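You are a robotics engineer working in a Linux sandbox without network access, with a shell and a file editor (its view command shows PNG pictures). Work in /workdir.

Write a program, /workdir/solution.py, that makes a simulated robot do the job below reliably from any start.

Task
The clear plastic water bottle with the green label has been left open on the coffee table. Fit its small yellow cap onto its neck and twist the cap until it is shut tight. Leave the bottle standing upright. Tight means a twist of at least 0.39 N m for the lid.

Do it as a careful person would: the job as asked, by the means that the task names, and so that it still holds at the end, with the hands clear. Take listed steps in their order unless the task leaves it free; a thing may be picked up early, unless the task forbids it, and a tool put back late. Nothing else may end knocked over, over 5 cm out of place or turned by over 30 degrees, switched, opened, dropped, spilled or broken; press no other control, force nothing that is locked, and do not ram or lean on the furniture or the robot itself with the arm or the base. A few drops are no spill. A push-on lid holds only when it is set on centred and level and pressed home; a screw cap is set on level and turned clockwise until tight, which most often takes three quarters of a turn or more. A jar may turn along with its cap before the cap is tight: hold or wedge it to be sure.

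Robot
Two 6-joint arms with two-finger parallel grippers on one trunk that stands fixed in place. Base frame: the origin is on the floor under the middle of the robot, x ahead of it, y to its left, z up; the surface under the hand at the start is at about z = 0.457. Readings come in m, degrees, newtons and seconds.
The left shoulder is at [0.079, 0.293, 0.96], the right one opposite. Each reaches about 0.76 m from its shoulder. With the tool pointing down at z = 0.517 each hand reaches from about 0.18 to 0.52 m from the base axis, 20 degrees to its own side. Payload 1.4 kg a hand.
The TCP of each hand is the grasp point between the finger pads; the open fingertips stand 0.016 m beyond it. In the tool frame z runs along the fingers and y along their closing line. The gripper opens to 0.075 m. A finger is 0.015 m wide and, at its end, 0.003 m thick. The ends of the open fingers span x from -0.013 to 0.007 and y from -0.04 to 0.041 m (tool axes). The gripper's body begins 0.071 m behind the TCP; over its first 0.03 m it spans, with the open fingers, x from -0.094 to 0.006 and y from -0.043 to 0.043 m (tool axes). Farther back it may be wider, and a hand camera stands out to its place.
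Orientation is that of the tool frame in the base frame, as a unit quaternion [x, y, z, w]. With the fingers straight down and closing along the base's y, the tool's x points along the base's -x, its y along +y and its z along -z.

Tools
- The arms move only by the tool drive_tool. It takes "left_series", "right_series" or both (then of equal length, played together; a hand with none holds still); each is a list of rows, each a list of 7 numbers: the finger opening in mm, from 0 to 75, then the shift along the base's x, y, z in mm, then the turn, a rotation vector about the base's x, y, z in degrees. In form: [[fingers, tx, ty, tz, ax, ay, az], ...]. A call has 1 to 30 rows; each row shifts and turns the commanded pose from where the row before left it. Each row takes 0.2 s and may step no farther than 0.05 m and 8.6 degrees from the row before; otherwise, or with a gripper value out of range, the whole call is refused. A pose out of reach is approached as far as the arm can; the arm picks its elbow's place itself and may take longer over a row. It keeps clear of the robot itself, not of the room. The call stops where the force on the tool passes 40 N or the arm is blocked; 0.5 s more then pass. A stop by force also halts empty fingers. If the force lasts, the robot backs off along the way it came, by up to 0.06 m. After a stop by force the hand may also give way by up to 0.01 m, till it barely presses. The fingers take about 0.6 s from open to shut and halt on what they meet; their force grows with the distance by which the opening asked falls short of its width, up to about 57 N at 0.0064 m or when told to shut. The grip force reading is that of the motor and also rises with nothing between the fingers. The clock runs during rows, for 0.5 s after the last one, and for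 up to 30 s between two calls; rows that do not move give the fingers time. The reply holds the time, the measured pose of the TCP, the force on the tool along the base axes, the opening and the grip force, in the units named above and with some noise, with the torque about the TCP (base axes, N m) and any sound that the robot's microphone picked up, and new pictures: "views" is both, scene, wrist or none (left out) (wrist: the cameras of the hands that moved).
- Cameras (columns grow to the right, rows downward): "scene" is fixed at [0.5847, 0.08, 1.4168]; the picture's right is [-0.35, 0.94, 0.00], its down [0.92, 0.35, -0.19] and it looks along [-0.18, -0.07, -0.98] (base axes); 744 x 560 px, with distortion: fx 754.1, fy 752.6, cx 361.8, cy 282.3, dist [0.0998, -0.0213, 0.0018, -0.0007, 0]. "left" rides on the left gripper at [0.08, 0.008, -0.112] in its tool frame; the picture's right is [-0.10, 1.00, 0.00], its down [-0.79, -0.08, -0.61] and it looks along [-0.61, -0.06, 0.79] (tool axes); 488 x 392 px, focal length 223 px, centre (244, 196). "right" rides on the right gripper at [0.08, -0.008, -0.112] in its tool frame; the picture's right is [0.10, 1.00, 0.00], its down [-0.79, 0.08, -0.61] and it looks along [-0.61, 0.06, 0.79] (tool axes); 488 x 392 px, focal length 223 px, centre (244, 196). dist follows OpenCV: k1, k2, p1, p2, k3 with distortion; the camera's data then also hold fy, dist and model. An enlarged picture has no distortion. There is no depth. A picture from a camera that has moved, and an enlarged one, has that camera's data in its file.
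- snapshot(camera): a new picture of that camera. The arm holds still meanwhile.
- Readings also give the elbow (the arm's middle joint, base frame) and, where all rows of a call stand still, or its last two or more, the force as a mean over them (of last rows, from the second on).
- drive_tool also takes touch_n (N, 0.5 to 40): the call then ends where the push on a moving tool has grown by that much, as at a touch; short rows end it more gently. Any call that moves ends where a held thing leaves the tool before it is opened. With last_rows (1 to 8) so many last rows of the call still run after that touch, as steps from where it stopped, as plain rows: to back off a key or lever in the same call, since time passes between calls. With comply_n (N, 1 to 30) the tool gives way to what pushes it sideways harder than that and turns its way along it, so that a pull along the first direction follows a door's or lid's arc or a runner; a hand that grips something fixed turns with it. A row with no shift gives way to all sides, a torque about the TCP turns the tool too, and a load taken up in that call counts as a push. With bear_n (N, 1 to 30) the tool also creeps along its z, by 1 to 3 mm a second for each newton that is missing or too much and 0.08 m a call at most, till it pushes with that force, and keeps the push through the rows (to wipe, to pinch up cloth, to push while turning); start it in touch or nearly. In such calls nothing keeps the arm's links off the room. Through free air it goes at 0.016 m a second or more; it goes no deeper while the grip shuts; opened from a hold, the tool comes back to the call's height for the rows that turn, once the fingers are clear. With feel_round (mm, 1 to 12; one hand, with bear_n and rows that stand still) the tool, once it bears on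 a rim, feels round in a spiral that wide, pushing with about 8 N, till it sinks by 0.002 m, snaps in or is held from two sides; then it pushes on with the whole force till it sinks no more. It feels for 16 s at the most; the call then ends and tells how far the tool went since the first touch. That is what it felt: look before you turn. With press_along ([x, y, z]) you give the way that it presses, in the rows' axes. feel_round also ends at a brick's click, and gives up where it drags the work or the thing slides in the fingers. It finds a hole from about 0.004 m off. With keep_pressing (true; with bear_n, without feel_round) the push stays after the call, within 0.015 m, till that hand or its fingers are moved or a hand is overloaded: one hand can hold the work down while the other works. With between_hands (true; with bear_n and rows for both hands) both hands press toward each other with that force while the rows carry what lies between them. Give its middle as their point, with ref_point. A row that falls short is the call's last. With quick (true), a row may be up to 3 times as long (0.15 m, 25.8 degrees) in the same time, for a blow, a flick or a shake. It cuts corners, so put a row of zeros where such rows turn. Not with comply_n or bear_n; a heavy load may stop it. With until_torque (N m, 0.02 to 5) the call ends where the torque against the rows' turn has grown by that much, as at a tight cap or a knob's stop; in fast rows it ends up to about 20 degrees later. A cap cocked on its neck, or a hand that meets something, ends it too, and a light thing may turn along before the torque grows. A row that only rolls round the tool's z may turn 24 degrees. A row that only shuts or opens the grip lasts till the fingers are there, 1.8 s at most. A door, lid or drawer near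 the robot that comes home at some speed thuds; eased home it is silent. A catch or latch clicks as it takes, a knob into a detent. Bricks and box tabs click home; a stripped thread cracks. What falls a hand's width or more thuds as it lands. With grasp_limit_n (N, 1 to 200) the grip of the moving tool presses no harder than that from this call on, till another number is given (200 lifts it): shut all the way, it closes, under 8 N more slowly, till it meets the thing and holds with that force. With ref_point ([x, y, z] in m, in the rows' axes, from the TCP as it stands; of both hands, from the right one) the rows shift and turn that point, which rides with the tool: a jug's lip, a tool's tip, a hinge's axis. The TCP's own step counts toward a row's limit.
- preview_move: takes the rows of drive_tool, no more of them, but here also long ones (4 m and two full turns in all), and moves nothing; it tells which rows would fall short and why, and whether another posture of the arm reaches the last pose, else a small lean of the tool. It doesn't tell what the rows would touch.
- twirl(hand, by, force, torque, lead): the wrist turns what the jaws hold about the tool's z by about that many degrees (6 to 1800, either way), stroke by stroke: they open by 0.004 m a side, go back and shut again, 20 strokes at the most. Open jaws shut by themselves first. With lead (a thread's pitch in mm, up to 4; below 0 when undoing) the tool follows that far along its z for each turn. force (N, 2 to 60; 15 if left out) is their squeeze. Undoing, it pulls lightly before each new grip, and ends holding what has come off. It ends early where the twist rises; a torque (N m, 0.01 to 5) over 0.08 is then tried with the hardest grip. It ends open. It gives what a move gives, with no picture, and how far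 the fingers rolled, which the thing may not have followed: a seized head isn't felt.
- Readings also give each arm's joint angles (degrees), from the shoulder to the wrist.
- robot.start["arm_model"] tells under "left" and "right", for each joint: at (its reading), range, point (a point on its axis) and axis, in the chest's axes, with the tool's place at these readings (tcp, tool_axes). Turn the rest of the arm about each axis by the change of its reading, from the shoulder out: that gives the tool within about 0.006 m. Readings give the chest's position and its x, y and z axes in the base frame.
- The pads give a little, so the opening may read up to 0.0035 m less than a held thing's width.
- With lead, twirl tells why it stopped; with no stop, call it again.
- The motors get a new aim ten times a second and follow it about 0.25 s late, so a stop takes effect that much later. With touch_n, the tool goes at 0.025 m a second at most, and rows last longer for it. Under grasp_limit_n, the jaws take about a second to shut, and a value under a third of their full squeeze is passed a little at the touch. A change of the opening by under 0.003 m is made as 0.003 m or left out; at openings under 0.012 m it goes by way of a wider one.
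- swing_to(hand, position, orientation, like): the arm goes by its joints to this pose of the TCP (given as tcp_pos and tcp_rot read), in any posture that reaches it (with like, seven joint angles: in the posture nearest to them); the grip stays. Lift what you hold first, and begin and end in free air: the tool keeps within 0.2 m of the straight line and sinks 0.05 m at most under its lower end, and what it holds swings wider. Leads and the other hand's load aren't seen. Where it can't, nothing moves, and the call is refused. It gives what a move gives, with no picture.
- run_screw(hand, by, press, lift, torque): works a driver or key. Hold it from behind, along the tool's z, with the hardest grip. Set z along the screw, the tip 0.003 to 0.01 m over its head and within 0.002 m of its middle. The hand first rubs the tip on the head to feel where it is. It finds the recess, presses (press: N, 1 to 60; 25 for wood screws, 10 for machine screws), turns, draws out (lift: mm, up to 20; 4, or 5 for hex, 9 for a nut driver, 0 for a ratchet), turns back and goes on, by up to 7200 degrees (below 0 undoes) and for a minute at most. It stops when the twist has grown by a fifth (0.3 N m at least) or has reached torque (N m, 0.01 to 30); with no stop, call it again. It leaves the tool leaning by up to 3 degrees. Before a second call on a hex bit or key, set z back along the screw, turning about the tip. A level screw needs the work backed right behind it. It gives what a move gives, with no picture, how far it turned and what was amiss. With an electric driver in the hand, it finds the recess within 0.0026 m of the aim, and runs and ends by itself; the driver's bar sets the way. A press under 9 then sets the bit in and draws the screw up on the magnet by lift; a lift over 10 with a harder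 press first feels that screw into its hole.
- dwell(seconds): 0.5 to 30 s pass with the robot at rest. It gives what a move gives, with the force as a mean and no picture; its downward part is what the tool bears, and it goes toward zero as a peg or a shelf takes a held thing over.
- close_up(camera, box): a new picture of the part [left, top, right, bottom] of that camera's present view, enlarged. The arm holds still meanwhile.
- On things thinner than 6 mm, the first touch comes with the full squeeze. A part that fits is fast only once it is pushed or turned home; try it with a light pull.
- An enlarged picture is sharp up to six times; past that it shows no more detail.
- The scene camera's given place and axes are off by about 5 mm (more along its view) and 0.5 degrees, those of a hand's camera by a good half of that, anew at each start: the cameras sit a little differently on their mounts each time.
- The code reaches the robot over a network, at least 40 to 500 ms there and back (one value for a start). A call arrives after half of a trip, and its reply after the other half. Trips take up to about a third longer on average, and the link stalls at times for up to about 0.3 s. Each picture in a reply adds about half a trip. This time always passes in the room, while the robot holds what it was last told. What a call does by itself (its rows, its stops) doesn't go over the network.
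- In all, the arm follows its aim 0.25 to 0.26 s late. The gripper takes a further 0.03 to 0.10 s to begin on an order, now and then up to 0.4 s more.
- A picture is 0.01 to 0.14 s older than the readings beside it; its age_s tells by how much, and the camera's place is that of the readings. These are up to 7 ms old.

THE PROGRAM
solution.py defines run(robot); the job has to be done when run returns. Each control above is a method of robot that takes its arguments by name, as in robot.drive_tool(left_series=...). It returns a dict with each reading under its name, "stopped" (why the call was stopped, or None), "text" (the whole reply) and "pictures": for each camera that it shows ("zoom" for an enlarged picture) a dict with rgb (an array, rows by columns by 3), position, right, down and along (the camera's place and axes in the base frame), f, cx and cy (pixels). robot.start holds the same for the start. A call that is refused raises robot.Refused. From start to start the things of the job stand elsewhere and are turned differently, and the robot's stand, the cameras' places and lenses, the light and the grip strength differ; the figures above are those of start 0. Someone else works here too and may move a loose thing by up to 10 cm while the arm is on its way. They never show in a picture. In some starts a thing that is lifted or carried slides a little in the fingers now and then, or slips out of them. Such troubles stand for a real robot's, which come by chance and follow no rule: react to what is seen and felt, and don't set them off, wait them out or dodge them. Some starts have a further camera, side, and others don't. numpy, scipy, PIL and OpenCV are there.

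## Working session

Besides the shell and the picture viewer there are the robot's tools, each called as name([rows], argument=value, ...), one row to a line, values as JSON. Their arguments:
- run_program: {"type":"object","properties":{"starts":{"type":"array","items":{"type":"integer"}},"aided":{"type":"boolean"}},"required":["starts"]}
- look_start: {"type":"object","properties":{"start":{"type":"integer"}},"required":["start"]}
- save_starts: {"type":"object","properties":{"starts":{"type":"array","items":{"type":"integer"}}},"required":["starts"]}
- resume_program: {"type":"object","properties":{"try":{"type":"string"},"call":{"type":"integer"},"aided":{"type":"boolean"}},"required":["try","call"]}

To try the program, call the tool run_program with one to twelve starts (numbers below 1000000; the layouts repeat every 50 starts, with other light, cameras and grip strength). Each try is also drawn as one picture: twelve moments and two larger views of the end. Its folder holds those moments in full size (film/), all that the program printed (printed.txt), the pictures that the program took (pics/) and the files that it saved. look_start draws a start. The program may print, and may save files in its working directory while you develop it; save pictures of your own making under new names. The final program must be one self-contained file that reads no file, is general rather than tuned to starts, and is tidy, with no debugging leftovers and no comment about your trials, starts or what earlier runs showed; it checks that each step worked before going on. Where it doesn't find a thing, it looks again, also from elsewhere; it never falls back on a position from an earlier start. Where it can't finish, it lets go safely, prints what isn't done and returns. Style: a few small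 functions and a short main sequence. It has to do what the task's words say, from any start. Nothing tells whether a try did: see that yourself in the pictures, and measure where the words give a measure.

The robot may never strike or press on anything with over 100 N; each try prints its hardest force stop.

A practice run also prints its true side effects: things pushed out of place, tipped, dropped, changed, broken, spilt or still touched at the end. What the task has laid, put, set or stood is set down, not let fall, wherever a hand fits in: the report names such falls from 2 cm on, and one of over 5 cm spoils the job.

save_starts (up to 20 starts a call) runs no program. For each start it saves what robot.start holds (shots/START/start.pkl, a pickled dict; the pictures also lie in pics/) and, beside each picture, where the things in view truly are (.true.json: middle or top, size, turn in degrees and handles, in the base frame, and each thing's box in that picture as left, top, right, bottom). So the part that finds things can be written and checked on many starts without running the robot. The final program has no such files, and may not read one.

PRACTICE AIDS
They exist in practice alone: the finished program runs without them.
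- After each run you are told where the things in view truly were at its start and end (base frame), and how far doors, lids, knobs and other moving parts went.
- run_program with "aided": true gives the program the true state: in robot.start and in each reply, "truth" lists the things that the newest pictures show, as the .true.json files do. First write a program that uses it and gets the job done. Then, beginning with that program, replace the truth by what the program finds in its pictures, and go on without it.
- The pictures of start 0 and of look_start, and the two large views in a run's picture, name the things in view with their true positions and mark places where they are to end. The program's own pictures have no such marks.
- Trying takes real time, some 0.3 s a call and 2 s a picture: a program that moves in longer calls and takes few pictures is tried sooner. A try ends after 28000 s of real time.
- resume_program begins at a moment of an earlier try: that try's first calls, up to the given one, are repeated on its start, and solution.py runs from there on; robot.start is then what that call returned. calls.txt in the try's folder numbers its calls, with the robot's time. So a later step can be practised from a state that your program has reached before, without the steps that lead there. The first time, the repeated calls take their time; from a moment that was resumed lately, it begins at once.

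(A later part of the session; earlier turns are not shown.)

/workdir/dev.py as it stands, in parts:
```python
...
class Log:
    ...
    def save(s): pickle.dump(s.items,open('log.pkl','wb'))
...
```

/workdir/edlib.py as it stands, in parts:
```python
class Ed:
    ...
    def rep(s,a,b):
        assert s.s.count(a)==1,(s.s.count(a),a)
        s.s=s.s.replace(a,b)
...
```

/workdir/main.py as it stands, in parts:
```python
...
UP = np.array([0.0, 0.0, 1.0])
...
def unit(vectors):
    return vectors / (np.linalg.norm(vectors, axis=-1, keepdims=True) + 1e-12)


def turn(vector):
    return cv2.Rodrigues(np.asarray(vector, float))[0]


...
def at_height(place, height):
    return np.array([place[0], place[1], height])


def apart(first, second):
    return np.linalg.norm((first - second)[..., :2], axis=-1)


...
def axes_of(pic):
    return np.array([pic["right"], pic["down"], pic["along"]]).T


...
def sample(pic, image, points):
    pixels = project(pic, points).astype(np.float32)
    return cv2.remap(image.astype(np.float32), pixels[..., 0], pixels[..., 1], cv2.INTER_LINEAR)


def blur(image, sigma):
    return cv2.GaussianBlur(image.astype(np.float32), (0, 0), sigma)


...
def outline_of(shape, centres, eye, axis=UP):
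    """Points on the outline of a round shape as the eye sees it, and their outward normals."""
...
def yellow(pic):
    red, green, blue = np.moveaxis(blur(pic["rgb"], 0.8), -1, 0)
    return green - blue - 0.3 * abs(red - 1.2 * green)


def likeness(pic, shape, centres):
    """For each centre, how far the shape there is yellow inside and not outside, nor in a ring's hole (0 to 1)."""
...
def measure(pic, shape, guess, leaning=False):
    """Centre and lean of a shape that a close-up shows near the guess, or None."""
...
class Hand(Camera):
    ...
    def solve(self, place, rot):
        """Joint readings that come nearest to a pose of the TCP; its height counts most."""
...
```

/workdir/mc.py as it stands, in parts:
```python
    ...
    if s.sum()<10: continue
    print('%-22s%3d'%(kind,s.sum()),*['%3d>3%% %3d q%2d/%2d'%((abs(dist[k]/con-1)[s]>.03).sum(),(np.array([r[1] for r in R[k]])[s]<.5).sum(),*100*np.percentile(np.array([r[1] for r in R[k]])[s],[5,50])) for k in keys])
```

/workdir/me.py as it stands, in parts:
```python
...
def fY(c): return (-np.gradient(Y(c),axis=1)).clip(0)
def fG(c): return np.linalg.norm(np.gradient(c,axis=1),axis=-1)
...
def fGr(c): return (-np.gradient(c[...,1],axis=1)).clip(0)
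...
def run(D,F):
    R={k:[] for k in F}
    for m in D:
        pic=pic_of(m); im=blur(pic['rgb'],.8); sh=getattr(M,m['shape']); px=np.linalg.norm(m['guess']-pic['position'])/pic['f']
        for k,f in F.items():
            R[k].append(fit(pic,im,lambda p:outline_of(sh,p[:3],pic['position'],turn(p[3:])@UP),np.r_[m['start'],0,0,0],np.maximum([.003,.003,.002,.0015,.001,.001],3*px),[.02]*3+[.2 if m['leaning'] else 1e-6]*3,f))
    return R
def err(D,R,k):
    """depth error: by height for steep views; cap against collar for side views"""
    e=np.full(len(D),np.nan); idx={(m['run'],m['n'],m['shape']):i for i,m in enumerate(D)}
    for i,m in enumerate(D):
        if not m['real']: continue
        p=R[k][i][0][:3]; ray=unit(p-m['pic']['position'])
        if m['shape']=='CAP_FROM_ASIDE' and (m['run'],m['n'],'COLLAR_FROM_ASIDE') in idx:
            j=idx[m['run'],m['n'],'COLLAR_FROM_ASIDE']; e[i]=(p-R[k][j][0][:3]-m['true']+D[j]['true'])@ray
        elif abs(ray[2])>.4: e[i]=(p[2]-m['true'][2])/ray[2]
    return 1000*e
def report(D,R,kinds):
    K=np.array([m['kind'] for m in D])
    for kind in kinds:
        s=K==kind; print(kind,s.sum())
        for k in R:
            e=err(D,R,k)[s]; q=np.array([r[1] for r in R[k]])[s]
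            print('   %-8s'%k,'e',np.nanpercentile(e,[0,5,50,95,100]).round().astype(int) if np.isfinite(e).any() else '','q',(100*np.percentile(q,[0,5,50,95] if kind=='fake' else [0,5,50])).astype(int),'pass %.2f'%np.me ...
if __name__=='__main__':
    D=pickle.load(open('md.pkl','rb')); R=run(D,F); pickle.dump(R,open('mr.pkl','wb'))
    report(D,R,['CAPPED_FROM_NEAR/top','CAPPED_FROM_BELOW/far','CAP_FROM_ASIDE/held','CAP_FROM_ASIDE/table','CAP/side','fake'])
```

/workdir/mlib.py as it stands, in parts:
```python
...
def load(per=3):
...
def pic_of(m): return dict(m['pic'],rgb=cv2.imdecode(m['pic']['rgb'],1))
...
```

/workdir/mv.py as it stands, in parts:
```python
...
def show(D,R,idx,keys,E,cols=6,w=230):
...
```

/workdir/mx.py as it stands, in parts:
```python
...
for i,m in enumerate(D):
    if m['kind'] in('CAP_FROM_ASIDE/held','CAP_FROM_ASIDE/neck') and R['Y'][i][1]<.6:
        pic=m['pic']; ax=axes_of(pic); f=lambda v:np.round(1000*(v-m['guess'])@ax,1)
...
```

```bash
cd /workdir; cat > mg.py <<'EOF'
from me import *
import me
D=pickle.load(open('md.pkl','rb'))
for m in D:
    if m['shape']=='CAP_FROM_ASIDE' and m['guess'][2]>.557: m['leaning']=True
def fit2(pic,image,outline,start,reaches,freedom,f):
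    pose, prior = np.array(start), np.diag(np.array(freedom) ** -2.0)
    for reach in reaches:
        points, normals = outline(pose)
        steps = np.linspace(-reach, reach, 25)
        fall = f(sample(pic, image, points[:, None] + steps[:, None] * normals[:, None]),normals)
        peak = (fall - 0.6 * fall.max(1, keepdims=True)).clip(0) + 1e-9
        offset, trust = peak @ steps / peak.sum(1), np.minimum(fall.max(1) / (np.median(fall.max(1)) + 1e-9), 1)
        jac, step = np.c_[normals, np.cross(points - pose[:3], normals)], np.zeros(6)
        for _ in range(5):
            weight = trust / ((reach / 4) ** 2 + (offset - jac @ step) ** 2)
            step = np.linalg.solve(jac.T * weight @ jac + prior, jac.T @ (weight * offset) + prior @ (start - pose))
        pose += step
    return pose, np.mean(trust * (abs(offset - jac @ step) < reach / 3))
me.fit=fit2
up=lambda n,t=-.3:(n[:,2:]>t)
F={'Y':lambda c,n:fY(c),'Y+.3G':lambda c,n:fY(c)+.3*fG(c),'Y+.3Gu':lambda c,n:fY(c)+.3*fG(c)*up(n),'Y+.5Gu':lambda c,n:fY(c)+.5*fG(c)*up(n),'Y+.3Gu5':lambda c,n:fY(c)+.3*fG(c)*up(n,-.5),'Y+.5Gru':lambda c,n:fY(c)+.5*fGr(c)*up(n)}
if __name__=='__main__':
    R=run(D,F); pickle.dump((D,R),open('mg.pkl','wb'))
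    K=np.array([m['kind'] for m in D]); like=np.array([m['like'] for m in D])
    dist={k:np.array([np.linalg.norm(r[0][:3]-m['pic']['position']) for r,m in zip(R[k],D)])*1000 for k in R}
    con=np.median([dist[k] for k in R],axis=0); print(' '*26,*['%-16s'%k for k in R])
    for kind in sorted(set(K)):
        s=(K==kind)&(like>.4)
        if s.sum()<10: continue
        print('%-22s%3d'%(kind,s.sum()),*['%3d>3%% %3d q%2d/%2d'%((abs(dist[k]/con-1)[s]>.03).sum(),(np.array([r[1] for r in R[k]])[s]<.5).sum(),*100*np.percentile(np.array([r[1] for r in R[k]])[s],[5,50])) for k in R])
    report(D,R,['CAPPED_FROM_NEAR/top','CAP_FROM_ASIDE/held','CAP_FROM_ASIDE/neck','CAP_FROM_ASIDE/table','fake'])
EOF
time python3 mg.py
```

```text
                           Y                Y+.3G            Y+.3Gu           Y+.5Gu           Y+.3Gu5          Y+.5Gru         
CAP/far                71   0>3%   0 q72/82   0>3%   0 q72/81   0>3%   0 q67/76   0>3%   0 q66/73   0>3%   0 q69/80   0>3%   1 q67/75
CAP/scene              43   0>3%   0 q77/83   0>3%   0 q78/83   0>3%   0 q72/81   0>3%   0 q69/84   0>3%   0 q78/83   0>3%   0 q70/80
CAP/side               44   0>3%   0 q66/74   0>3%   0 q64/70   0>3%   0 q65/69   0>3%   0 q63/68   0>3%   0 q62/68   0>3%   0 q64/68
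CAP/top                22   0>3%   0 q69/73   0>3%   0 q66/70   0>3%   0 q65/70   0>3%   0 q63/68   0>3%   0 q65/70   0>3%   0 q65/69
CAPPED/far             15   0>3%   2 q48/66   0>3%   0 q53/80   0>3%   3 q46/75   0>3%   0 q55/69   0>3%   3 q47/76   0>3%   2 q46/76
CAPPED/scene           22   0>3%   0 q59/81   0>3%   0 q76/87   0>3%   0 q71/85   0>3%   0 q64/82   0>3%   0 q76/87   0>3%   0 q68/84
CAPPED_FROM_BELOW/far  60   4>3%   0 q61/74   0>3%   0 q65/83   0>3%   0 q65/83   3>3%   0 q63/85   0>3%   0 q65/83  10>3%   0 q77/90
CAPPED_FROM_NEAR/far   10   0>3%   0 q76/82   0>3%   0 q77/88   0>3%   0 q77/88   0>3%   0 q75/87   0>3%   0 q77/88   1>3%   0 q69/87
CAPPED_FROM_NEAR/top  147  21>3%   6 q51/83   0>3%   0 q74/84   0>3%   0 q74/84   2>3%   0 q73/83   0>3%   0 q74/84   1>3%   0 q73/83
CAP_FROM_ASIDE/held   148   9>3%   0 q72/82   0>3%   3 q60/81   0>3%   0 q73/82   0>3%   0 q74/82   0>3%   0 q73/82   1>3%   0 q74/82
CAP_FROM_ASIDE/neck    46   1>3%   1 q77/85   0>3%   1 q76/82   0>3%   1 q77/83   0>3%   1 q74/81   0>3%   1 q77/82   1>3%   1 q77/84
CAP_FROM_ASIDE/table   72   0>3%   0 q63/70   0>3%   0 q58/68   0>3%   0 q62/68   0>3%   0 q61/67   0>3%   0 q62/67   1>3%   0 q63/69
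COLLAR/far             71   0>3%   0 q68/82   0>3%   0 q75/85   0>3%   0 q66/80   0>3%   0 q66/76   0>3%   0 q67/81   0>3%   0 q69/81
COLLAR/held            47   0>3%   0 q74/81   0>3%   0 q75/84   0>3%   0 q71/80   1>3%   0 q69/77   0>3%   0 q72/81   0>3%   0 q74/82
COLLAR/scene           70   0>3%   1 q60/72   0>3%   0 q62/76   0>3%   0 q63/75   0>3%   0 q67/76   0>3%   0 q62/76   0>3%   0 q65/74
COLLAR_FROM_ASIDE/held148   0>3%   0 q76/84   0>3%   0 q67/79   0>3%   0 q68/79   2>3%   1 q59/74   0>3%   0 q67/79   0>3%   0 q75/83
COLLAR_FROM_ASIDE/side 47   0>3%   0 q80/86   0>3%   0 q65/79   0>3%   0 q63/80   0>3%   2 q54/73   0>3%   0 q63/80   0>3%   0 q78/83
fake                   66   2>3%  31 q21/55   0>3%  31 q20/53   0>3%  33 q20/52   1>3%  32 q19/54   0>3%  32 q20/53   2>3%  33 q20/52
CAPPED_FROM_NEAR/top 147
   Y        e [-13   0   7  20  25] q [43 51 83] pass 0.96
   Y+.3G    e [-14   0   6  13  23] q [53 74 84] pass 1.00
   Y+.3Gu   e [-14   0   6  13  23] q [53 74 84] pass 1.00
   Y+.5Gu   e [-14   0   6  13  17] q [71 73 83] pass 1.00
   Y+.3Gu5  e [-14   0   6  13  23] q [53 74 84] pass 1.00
   Y+.5Gru  e [-12   0   6  13  18] q [65 73 83] pass 1.00
CAP_FROM_ASIDE/held 148
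   Y        e [-2 -1  0 15 20] q [67 72 82] pass 1.00
   Y+.3G    e [-1 -1  0  3 19] q [34 60 81] pass 0.98
   Y+.3Gu   e [-1 -1  0  2 20] q [67 73 82] pass 1.00
   Y+.5Gu   e [-1 -1  0  2 20] q [70 74 82] pass 1.00
   Y+.3Gu5  e [-1 -1  0  2 20] q [68 73 82] pass 1.00
   Y+.5Gru  e [-2 -1  0  2 21] q [67 74 82] pass 1.00
CAP_FROM_ASIDE/neck 46
   Y        e [-4  0  0  1 26] q [40 77 85] pass 0.98
   Y+.3G    e [-2  0  1  2  4] q [48 76 82] pass 0.98
   Y+.3Gu   e [-3  0  1  2  2] q [34 77 83] pass 0.98
   Y+.5Gu   e [-4  0  1  2  4] q [33 74 81] pass 0.98
   Y+.3Gu5  e [-3  0  1  2  2] q [39 77 82] pass 0.98
   Y+.5Gru  e [-4  0  0  1 12] q [32 77 84] pass 0.98
CAP_FROM_ASIDE/table 72
   Y        e  q [57 63 70] pass 1.00
   Y+.3G    e  q [55 58 68] pass 1.00
   Y+.3Gu   e  q [58 62 68] pass 1.00
   Y+.5Gu   e  q [58 61 67] pass 1.00
   Y+.3Gu5  e  q [58 62 67] pass 1.00
   Y+.5Gru  e  q [58 63 69] pass 1.00
fake 76
   Y        e  q [18 20 44 86] pass 0.46
   Y+.3G    e  q [17 19 46 86] pass 0.46
   Y+.3Gu   e  q [17 19 46 84] pass 0.43
   Y+.5Gu   e  q [16 19 43 82] pass 0.45
   Y+.3Gu5  e  q [17 19 43 86] pass 0.45
   Y+.5Gru  e  q [14 20 40 83] pass 0.43
real	0m49.397s
user	0m48.564s
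sys	0m0.873s
```

```bash
cd /workdir; cat > mh.py <<'EOF'
from mv import *
D,R=pickle.load(open('mg.pkl','rb')); k='Y+.5Gu'; E=err(D,R,k)
def top(kind,n,key):
    s=[i for i,m in enumerate(D) if m['kind']==kind and np.isfinite(E[i])]
    return sorted(s,key=key)[:n]
idx=top('CAP_FROM_ASIDE/held',6,lambda i:-E[i])+top('CAP_FROM_ASIDE/neck',2,lambda i:R[k][i][1])+top('CAPPED_FROM_NEAR/top',4,lambda i:-abs(E[i]-6))
s=[i for i,m in enumerate(D) if ('041_start158' in m['run'] or '041_start164' in m['run']) and m['kind'] in('CAPPED_FROM_NEAR/top','CAPPED_FROM_BELOW/far')]
idx+=[s[j] for j in np.linspace(0,len(s)-1,6).astype(int)]
show(D,R,idx,['Y',k],E)
EOF
python3 mh.py
```

```text
(no output)
```

View /workdir/m.png

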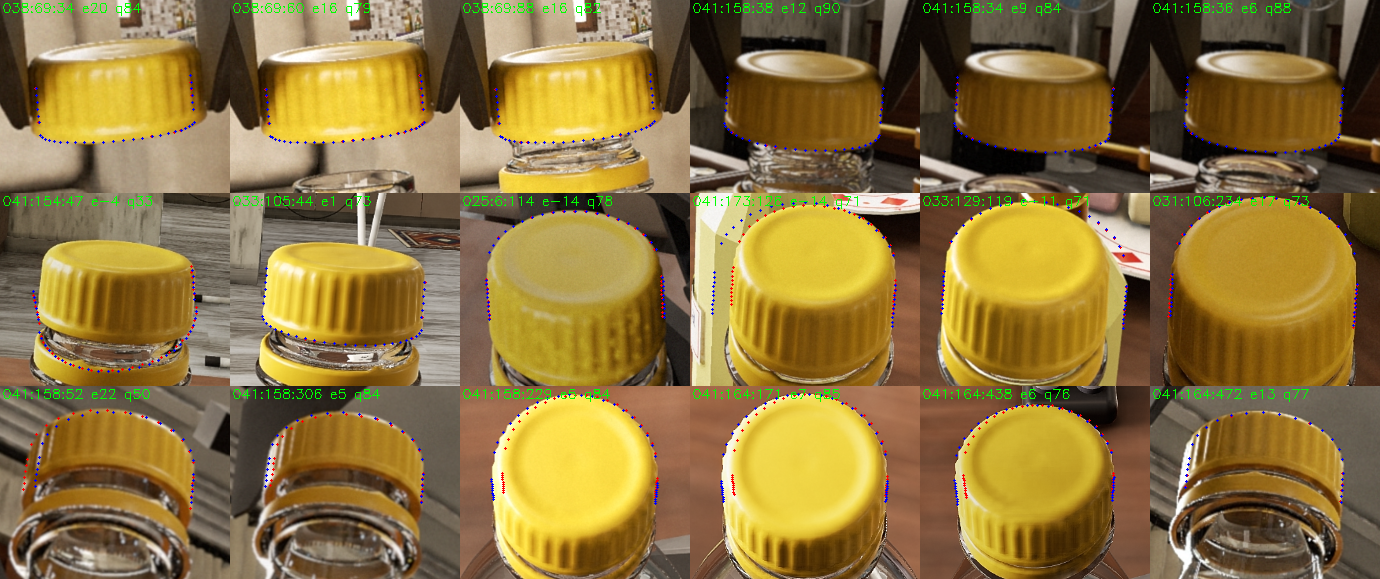

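```bash
cd /workdir; cat > mi.py <<'EOF'
from mg import *
G=np.mgrid[-10:11, -10:11].reshape(2, -1).T / 1000; r=np.linalg.norm(G,axis=1)
S={'old':lambda c,s:c[s>s.max()-.03].mean(0)}
for k in (10,20): S['p%d'%k]=lambda c,s,k=k:c[s-k*r>(s-k*r).max()-.03].mean(0)
S['a10']=lambda c,s:c[(s-10*r).argmax()]
R={k:[] for k in S}
for m in D:
    pic=pic_of(m); im=blur(pic['rgb'],.8); sh=getattr(M,m['shape']); px=np.linalg.norm(m['guess']-pic['position'])/pic['f']
    c=m['guess']+G@axes_of(pic).T[:2]; sc=likeness(pic,sh,c); g=0 if 'COLLAR' in m['shape'] else .4
    for k,f in S.items():
        R[k].append(fit2(pic,im,lambda p:outline_of(sh,p[:3],pic['position'],turn(p[3:])@UP),np.r_[f(c,sc),0,0,0],np.maximum([.003,.003,.002,.0015,.001,.001],3*px),[.02]*3+[.2 if m['leaning'] else 1e-6]*3,lambda c,n:fY(c)+g*fG(c)*up(n,-.5)))
pickle.dump((D,R),open('mi.pkl','wb'))
K=np.array([m['kind'] for m in D]); like=np.array([m['like'] for m in D]); print(' '*26,*['%-16s'%k for k in R])
P={k:np.array([r[0][:3] for r in R[k]]) for k in R}; con=np.median([P[k] for k in R],axis=0)
for kind in sorted(set(K)):
    s=(K==kind)&(like>.4)
    if s.sum()<10: continue
    print('%-22s%3d'%(kind,s.sum()),*['%3d>2mm %2d q%2d/%2d'%((np.linalg.norm(P[k]-con,axis=1)[s]>.002).sum(),(np.array([r[1] for r in R[k]])[s]<.5).sum(),*100*np.percentile(np.array([r[1] for r in R[k]])[s],[0,50])) for k in R])
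report(D,R,['CAPPED_FROM_NEAR/top','CAP_FROM_ASIDE/held','CAP_FROM_ASIDE/neck'])
EOF
time python3 mi.py
```

```text
                           old              p10              p20              a10             
CAP/far                71   0>2mm  0 q60/79   0>2mm  0 q60/79   0>2mm  0 q60/79   0>2mm  0 q60/79
CAP/scene              43   0>2mm  0 q77/84   0>2mm  0 q77/84   0>2mm  0 q77/84   0>2mm  0 q77/84
CAP/side               44   0>2mm  0 q58/67   0>2mm  0 q59/67   0>2mm  0 q59/67   0>2mm  0 q59/67
CAP/top                22   0>2mm  0 q63/69   0>2mm  0 q63/69   0>2mm  0 q63/69   0>2mm  0 q63/69
CAPPED/far             15   0>2mm  2 q43/73   0>2mm  1 q43/72   0>2mm  2 q43/73   0>2mm  2 q45/73
CAPPED/scene           22   0>2mm  0 q70/87   0>2mm  0 q70/87   0>2mm  0 q70/87   0>2mm  0 q70/87
CAPPED_FROM_BELOW/far  60   0>2mm  1 q41/84   0>2mm  1 q41/84   1>2mm  1 q46/84   2>2mm  1 q45/84
CAPPED_FROM_NEAR/far   10   0>2mm  0 q70/87   0>2mm  0 q70/87   0>2mm  0 q69/87   0>2mm  0 q69/87
CAPPED_FROM_NEAR/top  147   0>2mm  0 q71/84   0>2mm  0 q70/84   0>2mm  0 q71/83   0>2mm  0 q71/84
CAP_FROM_ASIDE/held   148   0>2mm  0 q68/82   0>2mm  0 q68/82   1>2mm  0 q68/82   1>2mm  1 q47/82
CAP_FROM_ASIDE/neck    46   1>2mm  1 q48/81   0>2mm  0 q74/81   0>2mm  0 q74/81   1>2mm  1 q49/81
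CAP_FROM_ASIDE/table   72   0>2mm  0 q58/67   0>2mm  0 q58/67   0>2mm  0 q58/67   0>2mm  0 q58/67
COLLAR/far             71   0>2mm  0 q63/82   0>2mm  0 q63/82   0>2mm  0 q62/82   0>2mm  0 q63/82
COLLAR/held            47   0>2mm  0 q67/81   0>2mm  0 q67/81   0>2mm  0 q67/81   0>2mm  0 q67/81
COLLAR/scene           70   0>2mm  1 q42/72   0>2mm  1 q42/72   0>2mm  1 q42/72   0>2mm  1 q42/72
COLLAR_FROM_ASIDE/held148   0>2mm  0 q64/84   0>2mm  0 q64/84   0>2mm  0 q64/84   0>2mm  0 q64/84
COLLAR_FROM_ASIDE/side 47   0>2mm  0 q68/86   0>2mm  0 q68/86   0>2mm  0 q69/85   0>2mm  0 q67/86
fake                   66  10>2mm 32 q17/55   5>2mm 32 q17/53   8>2mm 31 q17/52  11>2mm 31 q18/53
CAPPED_FROM_NEAR/top 147
   old      e [-14   0   6  13  17] q [71 74 84] pass 1.00
   p10      e [-14   0   6  13  17] q [70 74 84] pass 1.00
   p20      e [-14   0   6  13  17] q [71 74 83] pass 1.00
   a10      e [-14   0   6  13  17] q [71 74 84] pass 1.00
CAP_FROM_ASIDE/held 148
   old      e [-2 -1  0  2 20] q [68 74 82] pass 1.00
   p10      e [-2 -1  0  2 20] q [68 73 82] pass 1.00
   p20      e [-2 -1  0  2 20] q [68 73 82] pass 1.00
   a10      e [-24  -1   0   2  20] q [47 73 82] pass 0.99
CAP_FROM_ASIDE/neck 46
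   old      e [0 0 0 1 1] q [48 75 81] pass 0.98
   p10      e [0 0 0 1 1] q [74 76 81] pass 1.00
   p20      e [0 0 0 1 1] q [74 75 81] pass 1.00
   a10      e [-1  0  0  1  1] q [49 76 81] pass 0.98
real	0m46.128s
user	0m45.121s
sys	0m1.112s
```

```bash
cd /workdir; cat > mj.py <<'EOF'
from mg import *
G=np.mgrid[-10:11, -10:11].reshape(2, -1).T / 1000; r=np.linalg.norm(G,axis=1)
for m in D:
    pic=pic_of(m); c=m['guess']+G@axes_of(pic).T[:2]; s=likeness(pic,getattr(M,m['shape']),c)-10*r; m['start']=c[s>s.max()-.03].mean(0)
fall=lambda v:(-np.gradient(v,axis=1)).clip(0)
F={'Y':lambda c,n:fY(c),'.3Gu':lambda c,n:fY(c)+.3*fG(c)*up(n,-.5),'s.5':lambda c,n:fall(Y(c)+.5*c[...,1]),'s.5u':lambda c,n:fall(Y(c)+.5*c[...,1]*up(n,-.5)),'s1u':lambda c,n:fall(Y(c)+c[...,1]*up(n,-.5)),
 's.3+.2Gu':lambda c,n:fall(Y(c)+.3*c[...,1]*up(n,-.5))+.2*fG(c)*up(n,-.5),'.2G+.3Gr':lambda c,n:fY(c)+(.2*fG(c)+.3*fGr(c))*up(n,-.5)}
R=run(D,F); pickle.dump((D,R),open('mj.pkl','wb'))
K=np.array([m['kind'] for m in D]); like=np.array([m['like'] for m in D]); print(' '*26,*['%-15s'%k for k in R])
P={k:np.array([r[0][:3] for r in R[k]]) for k in R}; dist={k:np.linalg.norm(P[k]-[m['pic']['position'] for m in D],axis=1) for k in R}; con=np.median([dist[k] for k in R],axis=0)
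for kind in sorted(set(K)):
    s=(K==kind)&(like>.4)
    if s.sum()<10: continue
    print('%-22s%3d'%(kind,s.sum()),*['%3d>3%% %2d q%2d/%2d'%((abs(dist[k]/con-1)[s]>.03).sum(),(np.array([r[1] for r in R[k]])[s]<.5).sum(),*100*np.percentile(np.array([r[1] for r in R[k]])[s],[0,50])) for k in R])
report(D,R,['CAPPED_FROM_NEAR/top','CAPPED_FROM_BELOW/far','CAP_FROM_ASIDE/held','CAP_FROM_ASIDE/neck'])
EOF
time python3 mj.py
```

```text
                           Y               .3Gu            s.5             s.5u            s1u             s.3+.2Gu        .2G+.3Gr       
CAP/far                71   0>3%  0 q54/82   0>3%  0 q61/80   0>3%  0 q50/80   0>3%  1 q49/79   0>3%  1 q48/78   0>3%  0 q61/79   0>3%  0 q61/79
CAP/scene              43   0>3%  0 q71/83   0>3%  0 q77/83   0>3%  0 q76/82   0>3%  0 q76/82   0>3%  0 q75/82   0>3%  0 q76/83   0>3%  0 q76/83
CAP/side               44   0>3%  0 q65/74   0>3%  0 q60/68   0>3%  0 q61/68   0>3%  0 q58/67   0>3%  0 q56/63   0>3%  0 q58/66   0>3%  0 q58/66
CAP/top                22   0>3%  0 q67/73   0>3%  0 q64/70   0>3%  0 q64/69   0>3%  0 q63/67   0>3%  0 q59/63   0>3%  0 q63/67   0>3%  0 q63/69
CAPPED/far             15   0>3%  2 q49/66   0>3%  4 q43/76   0>3%  1 q47/73   0>3%  2 q45/73   0>3%  0 q51/66   0>3%  2 q45/73   0>3%  2 q43/73
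CAPPED/scene           22   0>3%  0 q57/81   0>3%  0 q73/87   0>3%  0 q73/86   0>3%  0 q73/86   0>3%  0 q73/85   0>3%  0 q74/87   0>3%  0 q74/87
CAPPED_FROM_BELOW/far  60  18>3%  0 q58/74   9>3%  0 q50/84   1>3%  0 q65/88   1>3%  0 q65/88   3>3%  0 q61/84   0>3%  0 q68/89   0>3%  0 q75/88
CAPPED_FROM_NEAR/far   10   0>3%  0 q73/82   0>3%  0 q72/88   0>3%  0 q60/88   0>3%  0 q60/88   0>3%  0 q63/87   0>3%  0 q60/87   0>3%  0 q67/87
CAPPED_FROM_NEAR/top  147  23>3%  8 q40/83   1>3%  0 q53/84   0>3%  0 q62/83   0>3%  0 q62/83   1>3%  0 q58/81   0>3%  0 q67/83   0>3%  0 q71/83
CAP_FROM_ASIDE/held   148  10>3%  0 q69/82   1>3%  0 q68/82   0>3%  3 q43/73   0>3%  0 q67/82   0>3%  0 q62/81   0>3%  0 q63/82   0>3%  0 q63/82
CAP_FROM_ASIDE/neck    46   2>3%  0 q69/85   1>3%  0 q76/82   4>3%  2 q41/72   4>3%  0 q62/80   2>3%  0 q67/78   0>3%  0 q75/84   1>3%  0 q69/82
CAP_FROM_ASIDE/table   72   0>3%  0 q57/70   0>3%  0 q58/67   2>3%  0 q54/64   2>3%  0 q53/67  16>3%  0 q55/65   0>3%  0 q57/68   0>3%  0 q58/67
COLLAR/far             71   0>3%  0 q63/82   0>3%  0 q64/81   0>3%  0 q65/84   0>3%  0 q62/81   0>3%  0 q62/76   0>3%  0 q62/81   0>3%  0 q63/81
COLLAR/held            47   0>3%  0 q67/81   0>3%  0 q68/81   0>3%  0 q70/84   0>3%  0 q69/82   1>3%  0 q58/76   0>3%  0 q72/82   0>3%  0 q69/82
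COLLAR/scene           70   1>3%  1 q42/72   0>3%  0 q58/76   0>3%  0 q59/76   0>3%  0 q59/76   0>3%  0 q60/76   0>3%  0 q59/78   0>3%  0 q61/77
COLLAR_FROM_ASIDE/held148   0>3%  0 q64/84   0>3%  0 q60/78   3>3%  2 q42/76   0>3%  0 q64/81   4>3%  2 q45/74   0>3%  0 q58/82   0>3%  0 q62/80
COLLAR_FROM_ASIDE/side 47   0>3%  0 q68/86   0>3%  0 q59/80   0>3%  1 q38/78   0>3%  0 q71/81   0>3%  0 q55/76   0>3%  0 q61/82   0>3%  0 q66/81
fake                   66   1>3% 31 q17/54   0>3% 33 q18/51   1>3% 33 q18/50   1>3% 33 q19/50   4>3% 34 q16/49   0>3% 32 q19/52   3>3% 32 q18/52
CAPPED_FROM_NEAR/top 147
   Y        e [-13   0   7  19  25] q [40 49 83] pass 0.95
   .3Gu     e [-14   0   6  13  23] q [53 75 84] pass 1.00
   s.5      e [-12   0   6  13  18] q [62 72 83] pass 1.00
   s.5u     e [-12   0   6  13  18] q [62 72 83] pass 1.00
   s1u      e [-12   0   6  13  18] q [58 67 81] pass 1.00
   s.3+.2Gu e [-12   0   6  13  18] q [67 72 83] pass 1.00
   .2G+.3Gr e [-13   0   6  13  18] q [71 73 83] pass 1.00
CAPPED_FROM_BELOW/far 60
   Y        e [-15  -3   9  20  41] q [58 61 74] pass 1.00
   .3Gu     e [-14  -3   7  22  28] q [50 66 84] pass 1.00
   s.5      e [-34  -7   3  11  15] q [65 73 88] pass 1.00
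   s.5u     e [-34  -7   3  11  15] q [65 73 88] pass 1.00
   s1u      e [-34  -6   3   9  15] q [61 68 84] pass 1.00
   s.3+.2Gu e [-14  -6   3  14  16] q [68 77 89] pass 1.00
   .2G+.3Gr e [-14  -6   3  14  20] q [75 78 88] pass 1.00
CAP_FROM_ASIDE/held 148
   Y        e [-2 -1  0 15 20] q [69 72 82] pass 1.00
   .3Gu     e [-1 -1  0  2 20] q [68 73 82] pass 1.00
   s.5      e [-1 -1  0  5 21] q [43 59 73] pass 0.98
   s.5u     e [-2 -1  0  2 21] q [67 73 82] pass 1.00
   s1u      e [-14  -1   1   4  22] q [62 72 81] pass 1.00
   s.3+.2Gu e [-1 -1  0  2 21] q [63 73 82] pass 1.00
   .2G+.3Gr e [-2 -1  0  2 21] q [63 73 82] pass 1.00
CAP_FROM_ASIDE/neck 46
   Y        e [ 0  0  0  1 26] q [69 79 85] pass 1.00
   .3Gu     e [-1  0  1  2  2] q [76 77 82] pass 1.00
   s.5      e [-2  0  1  9 11] q [41 50 72] pass 0.96
   s.5u     e [ 0  0  0  8 13] q [62 66 80] pass 1.00
   s1u      e [-1  0  0  7 12] q [67 69 78] pass 1.00
   s.3+.2Gu e [ 0  0  1  1 12] q [75 77 84] pass 1.00
   .2G+.3Gr e [0 0 1 2 2] q [69 77 82] pass 1.00
real	1m15.576s
user	1m14.148s
sys	0m1.564s
```

```bash
cd /workdir; cat > mk.py <<'EOF'
from mlib import *
D,R=pickle.load(open('mj.pkl','rb')); idx={(m['run'],m['n'],m['shape']):i for i,m in enumerate(D)}
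for a,b in (('Y','Y'),('.2G+.3Gr','Y'),('.2G+.3Gr','.2G+.3Gr')):
    out=[]
    for i,m in enumerate(D):
        j=idx.get((m['run'],m['n'],'COLLAR_FROM_ASIDE'))
        if m['shape']=='CAP_FROM_ASIDE' and m['real'] and j is not None:
            c,k,eye=R[a][i][0],R[b][j][0],m['pic']['position']; ray=unit(at_height(k[:3]-eye,0)); side=np.cross(UP,ray)
            h=c[2]-eye[2]-(k[2]-eye[2])*apart(c[:3],eye)/apart(k[:3],eye); t=m['true']-D[j]['true']
            out.append([(c[:3]-k[:3]-t)@ray,(c[:3]-k[:3]-t)@side,h-t[2]])
    o=1000*np.array(out); print(a,b,len(o)); print(np.percentile(o,[2,10,50,90,98],axis=0).T.round(2).tolist())
EOF
python3 mk.py
```

```text
Y Y 194
[[-1.19, -0.61, 0.25, 1.75, 16.26], [-1.65, -0.64, -0.01, 0.57, 1.1], [-0.79, -0.05, 0.8, 1.77, 2.59]]
.2G+.3Gr Y 194
[[-1.36, -0.82, 0.17, 1.34, 3.66], [-0.82, -0.5, -0.01, 0.58, 1.09], [-0.92, -0.09, 0.79, 1.72, 2.54]]
.2G+.3Gr .2G+.3Gr 194
[[-1.03, -0.47, 0.49, 1.55, 3.86], [-0.81, -0.48, -0.01, 0.55, 1.15], [-0.96, -0.15, 0.75, 1.68, 2.52]]
```

```bash
cd /workdir; cat edlib.py; cat > ed4.py <<'EOF'
from edlib import Ed
e=Ed()
e.rep('''def fit_edges(pic, image, outline, start, reaches, freedom):
''','''def any_edges(colours, _normals=None):
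    return np.linalg.norm(np.gradient(colours, axis=1), axis=-1)


def fit_edges(pic, image, edges, outline, start, reaches, freedom):
''')
e.rep('''        fall = -np.gradient(sample(pic, image, points[:, None] + steps[:, None] * normals[:, None]), axis=1)
        fall = np.linalg.norm(fall, axis=-1) if image.ndim == 3 else fall.clip(0)
''','''        fall = edges(sample(pic, image, points[:, None] + steps[:, None] * normals[:, None]), normals)
''')
e.rep('''    pose, share = fit_edges(pic, image, lambda pose: (points + pose[:3], normals), np.r_[best, 0, 0, 0],
''','''    pose, share = fit_edges(pic, image, any_edges, lambda pose: (points + pose[:3], normals), np.r_[best, 0, 0, 0],
''')
e.rep('''def yellow(pic):
    red, green, blue = np.moveaxis(blur(pic["rgb"], 0.8), -1, 0)
    return green - blue - 0.3 * abs(red - 1.2 * green)
''','''def yellow(colours):
    red, green, blue = np.moveaxis(colours, -1, 0)
    return green - blue - 0.3 * abs(red - 1.2 * green)


def yellow_edges(colours, normals):
    """How sharply the yellow ends along each row. Glare bleaches flanks and top, so there brightness counts too."""
    ending, dimming = (-np.gradient([yellow(colours), colours[..., 1]], axis=2)).clip(0)
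    return ending + (normals[:, 2:] > -0.5) * (0.3 * dimming + 0.2 * any_edges(colours))
''')
e.rep('''    image, scores = yellow(pic), np.zeros(len(centres))
    purity = image / (blur(pic["rgb"][..., 1], 0.8) + 30)
''','''    colours, scores = blur(pic["rgb"], 0.8), np.zeros(len(centres))
    image = yellow(colours)
    purity = image / (colours[..., 1] + 30)
''')
e.rep('''    scores, pixel = likeness(pic, shape, centres), np.linalg.norm(guess - pic["position"]) / pic["f"]
    pose, share = fit_edges(
        pic, yellow(pic), lambda pose: outline_of(shape, pose[:3], pic["position"], turn(pose[3:]) @ UP),
        np.r_[centres[scores > scores.max() - 0.03].mean(0), 0, 0, 0],
''','''    scores, pixel = likeness(pic, shape, centres), np.linalg.norm(guess - pic["position"]) / pic["f"]
    merit = scores - 10 * np.linalg.norm(centres - guess, axis=1)
    pose, share = fit_edges(
        pic, blur(pic["rgb"], 0.8), yellow_edges,
        lambda pose: outline_of(shape, pose[:3], pic["position"], turn(pose[3:]) @ UP),
        np.r_[centres[merit > merit.max() - 0.03].mean(0), 0, 0, 0],
''')
e.rep('''    print("Not done:", "the shut bottle is not seen back in its place." if job.tight else "the cap is not on tight.")''',
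'''    if not job.tight:
        print("Not done: the cap is not on tight.")
    if job.tight or job.stand:
        print("Not done: the bottle is not seen back in its place.")''')
e.save()
EOF
python3 ed4.py; grep -n "yellow(" main.py; awk 'length>120' main.py
cat > ml.py <<'EOF'
from mlib import *
D,R=pickle.load(open('mj.pkl','rb')); bad=0
for i in range(0,len(D),12):
    m=D[i]; p=measure(pic_of(m),getattr(M,m['shape']),m['guess'],m['leaning']); q=R['.2G+.3Gr'][i]
    if p is not None and abs(p-q[0]).max()>1e-5: bad+=1; print(i,m['kind'],1000*(p-q[0]))
print('diff',bad)
EOF
python3 ml.py; cat main.py dev.py > solution.py; ls flags.txt stop.txt
```

```text
class Ed:
    def __init__(s,f='main.py'): s.f=f; s.s=open(f).read()
    def rep(s,a,b):
        assert s.s.count(a)==1,(s.s.count(a),a)
        s.s=s.s.replace(a,b)
    def between(s,a,b,new):
        i=s.s.index(a); j=s.s.index(b,i); s.s=s.s[:i]+new+s.s[j:]
    def save(s): open(s.f,'w').write(s.s)
211:def yellow(colours):
218:    ending, dimming = (-np.gradient([yellow(colours), colours[..., 1]], axis=2)).clip(0)
225:    image = yellow(colours)
360 fake [ 0. -0. -0. -0.  0.  0.]
456 CAP/far [ 0.  0. -0.  0. -0. -0.]
780 fake [ 0. -0. -0. -0.  0. -0.]
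diff 3ls: cannot access 'flags.txt': No such file or directory
ls: cannot access 'stop.txt': No such file or directory
```

run_program(starts=[158], aided=true)

```text
start 158: the program ran to its end; ended at 202 s after 141 calls; force stops 0; side effects: none; picture: runs/042_start158/film.png
truly, at the start (base frame, m): water bottle middle [0.287, 0.003, 0.563], turned 47.0 degrees; cologne pump middle [0.381, 0.298, 0.621], slid to -0.0 (shut 0.0, open 0.014); lemon cologne bottle middle [0.389, 0.29, 0.526], turned -135.0 degrees; television remote channel three key middle [0.588, 0.167, 0.477], slid to -0.0 (shut 0.0, open 0.003); television remote channel one key middle [0.605, 0.184, 0.477], slid to -0.0 (shut 0.0, open 0.003); television remote channel four key middle [0.605, 0.15, 0.477], slid to -0.0 (shut 0.0, open 0.003); television remote channel two key middle [0.622, 0.167, 0.477], slid to -0.0 (shut 0.0, open 0.003); television remote softer key middle [0.626, 0.205, 0.477], slid to -0.0 (shut 0.0, open 0.003); television remote last channel key middle [0.643, 0.188, 0.477], slid to -0.0 (shut 0.0, open 0.003); lid middle [0.516, -0.049, 0.463], turned -135.0 degrees; television remote louder key middle [0.649, 0.228, 0.477], slid to -0.0 (shut 0.0, open 0.003); television remote middle [0.643, 0.205, 0.466], turned -45.0 degrees; turkish delight middle [0.54, 0.399, 0.478], turned -103.0 degrees; television remote next channel key middle [0.666, 0.211, 0.477], slid to -0.0 (shut 0.0, open 0.003); turkish delight middle [0.519, 0.42, 0.478], turned -119.0 degrees; television remote mute key middle [0.672, 0.234, 0.477], slid to -0.0 (shut 0.0, open 0.003)
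truly, at the end (base frame, m): water bottle middle [0.302, 0.006, 0.563], turned 47.0 degrees; cologne pump middle [0.381, 0.298, 0.621], slid to -0.0 (shut 0.0, open 0.014); lemon cologne bottle middle [0.389, 0.29, 0.526], turned -135.0 degrees; lid middle [0.302, 0.006, 0.667], turned 14.0 degrees; backgammon checker middle [0.153, 0.334, 0.469], turned -135.0 degrees; turkish delight middle [0.498, 0.441, 0.478], turned -135.0 degrees; turkish delight middle [0.519, 0.42, 0.478], turned -119.0 degrees; die middle [0.202, 0.484, 0.471], turned -80.0 degrees; backgammon checker middle [0.128, 0.309, 0.469], turned -135.0 degrees; turkish delight middle [0.54, 0.399, 0.478], turned -103.0 degrees; turkish delight middle [0.52, 0.464, 0.478], turned -127.0 degrees; turkish delight middle [0.541, 0.443, 0.478], turned -111.0 degrees
truly, parts that move: cologne pump slides from 0 (shut) to 14 (open) mm: -0 at the start, -0 to -0 on the way, -0 at the end; television remote channel three key slides from 0 (shut) to 3 (open) mm: -0 at the start, -0 to -0 on the way, -0 at the end; television remote channel one key slides from 0 (shut) to 3 (open) mm: -0 at the start, -0 to -0 on the way, -0 at the end; television remote channel four key slides from 0 (shut) to 3 (open) mm: -0 at the start, -0 to -0 on the way, -0 at the end; television remote channel two key slides from 0 (shut) to 3 (open) mm: -0 at the start, -0 to -0 on the way, -0 at the end; television remote softer key slides from 0 (shut) to 3 (open) mm: -0 at the start, -0 to -0 on the way, -0 at the end; television remote last channel key slides from 0 (shut) to 3 (open) mm: -0 at the start, -0 to -0 on the way, -0 at the end; television remote louder key slides from 0 (shut) to 3 (open) mm: -0 at the start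, -0 to -0 on the way, -0 at the end
```

```bash
cd /workdir; cp main.py main_v11.py; python3 sm.py 042 300
```

```text
158: [t202 302 6 667 t0 t0 turned 265] SU4 PI11 SE21 c(3 83.3) hT CH47 HO48 MA58 c(285 0 48 130) CARRY TI69 WF13:.05/.08 WT12:.64/.75 WT2:.55/.69 PU124 CARRY WI129 WI139
```

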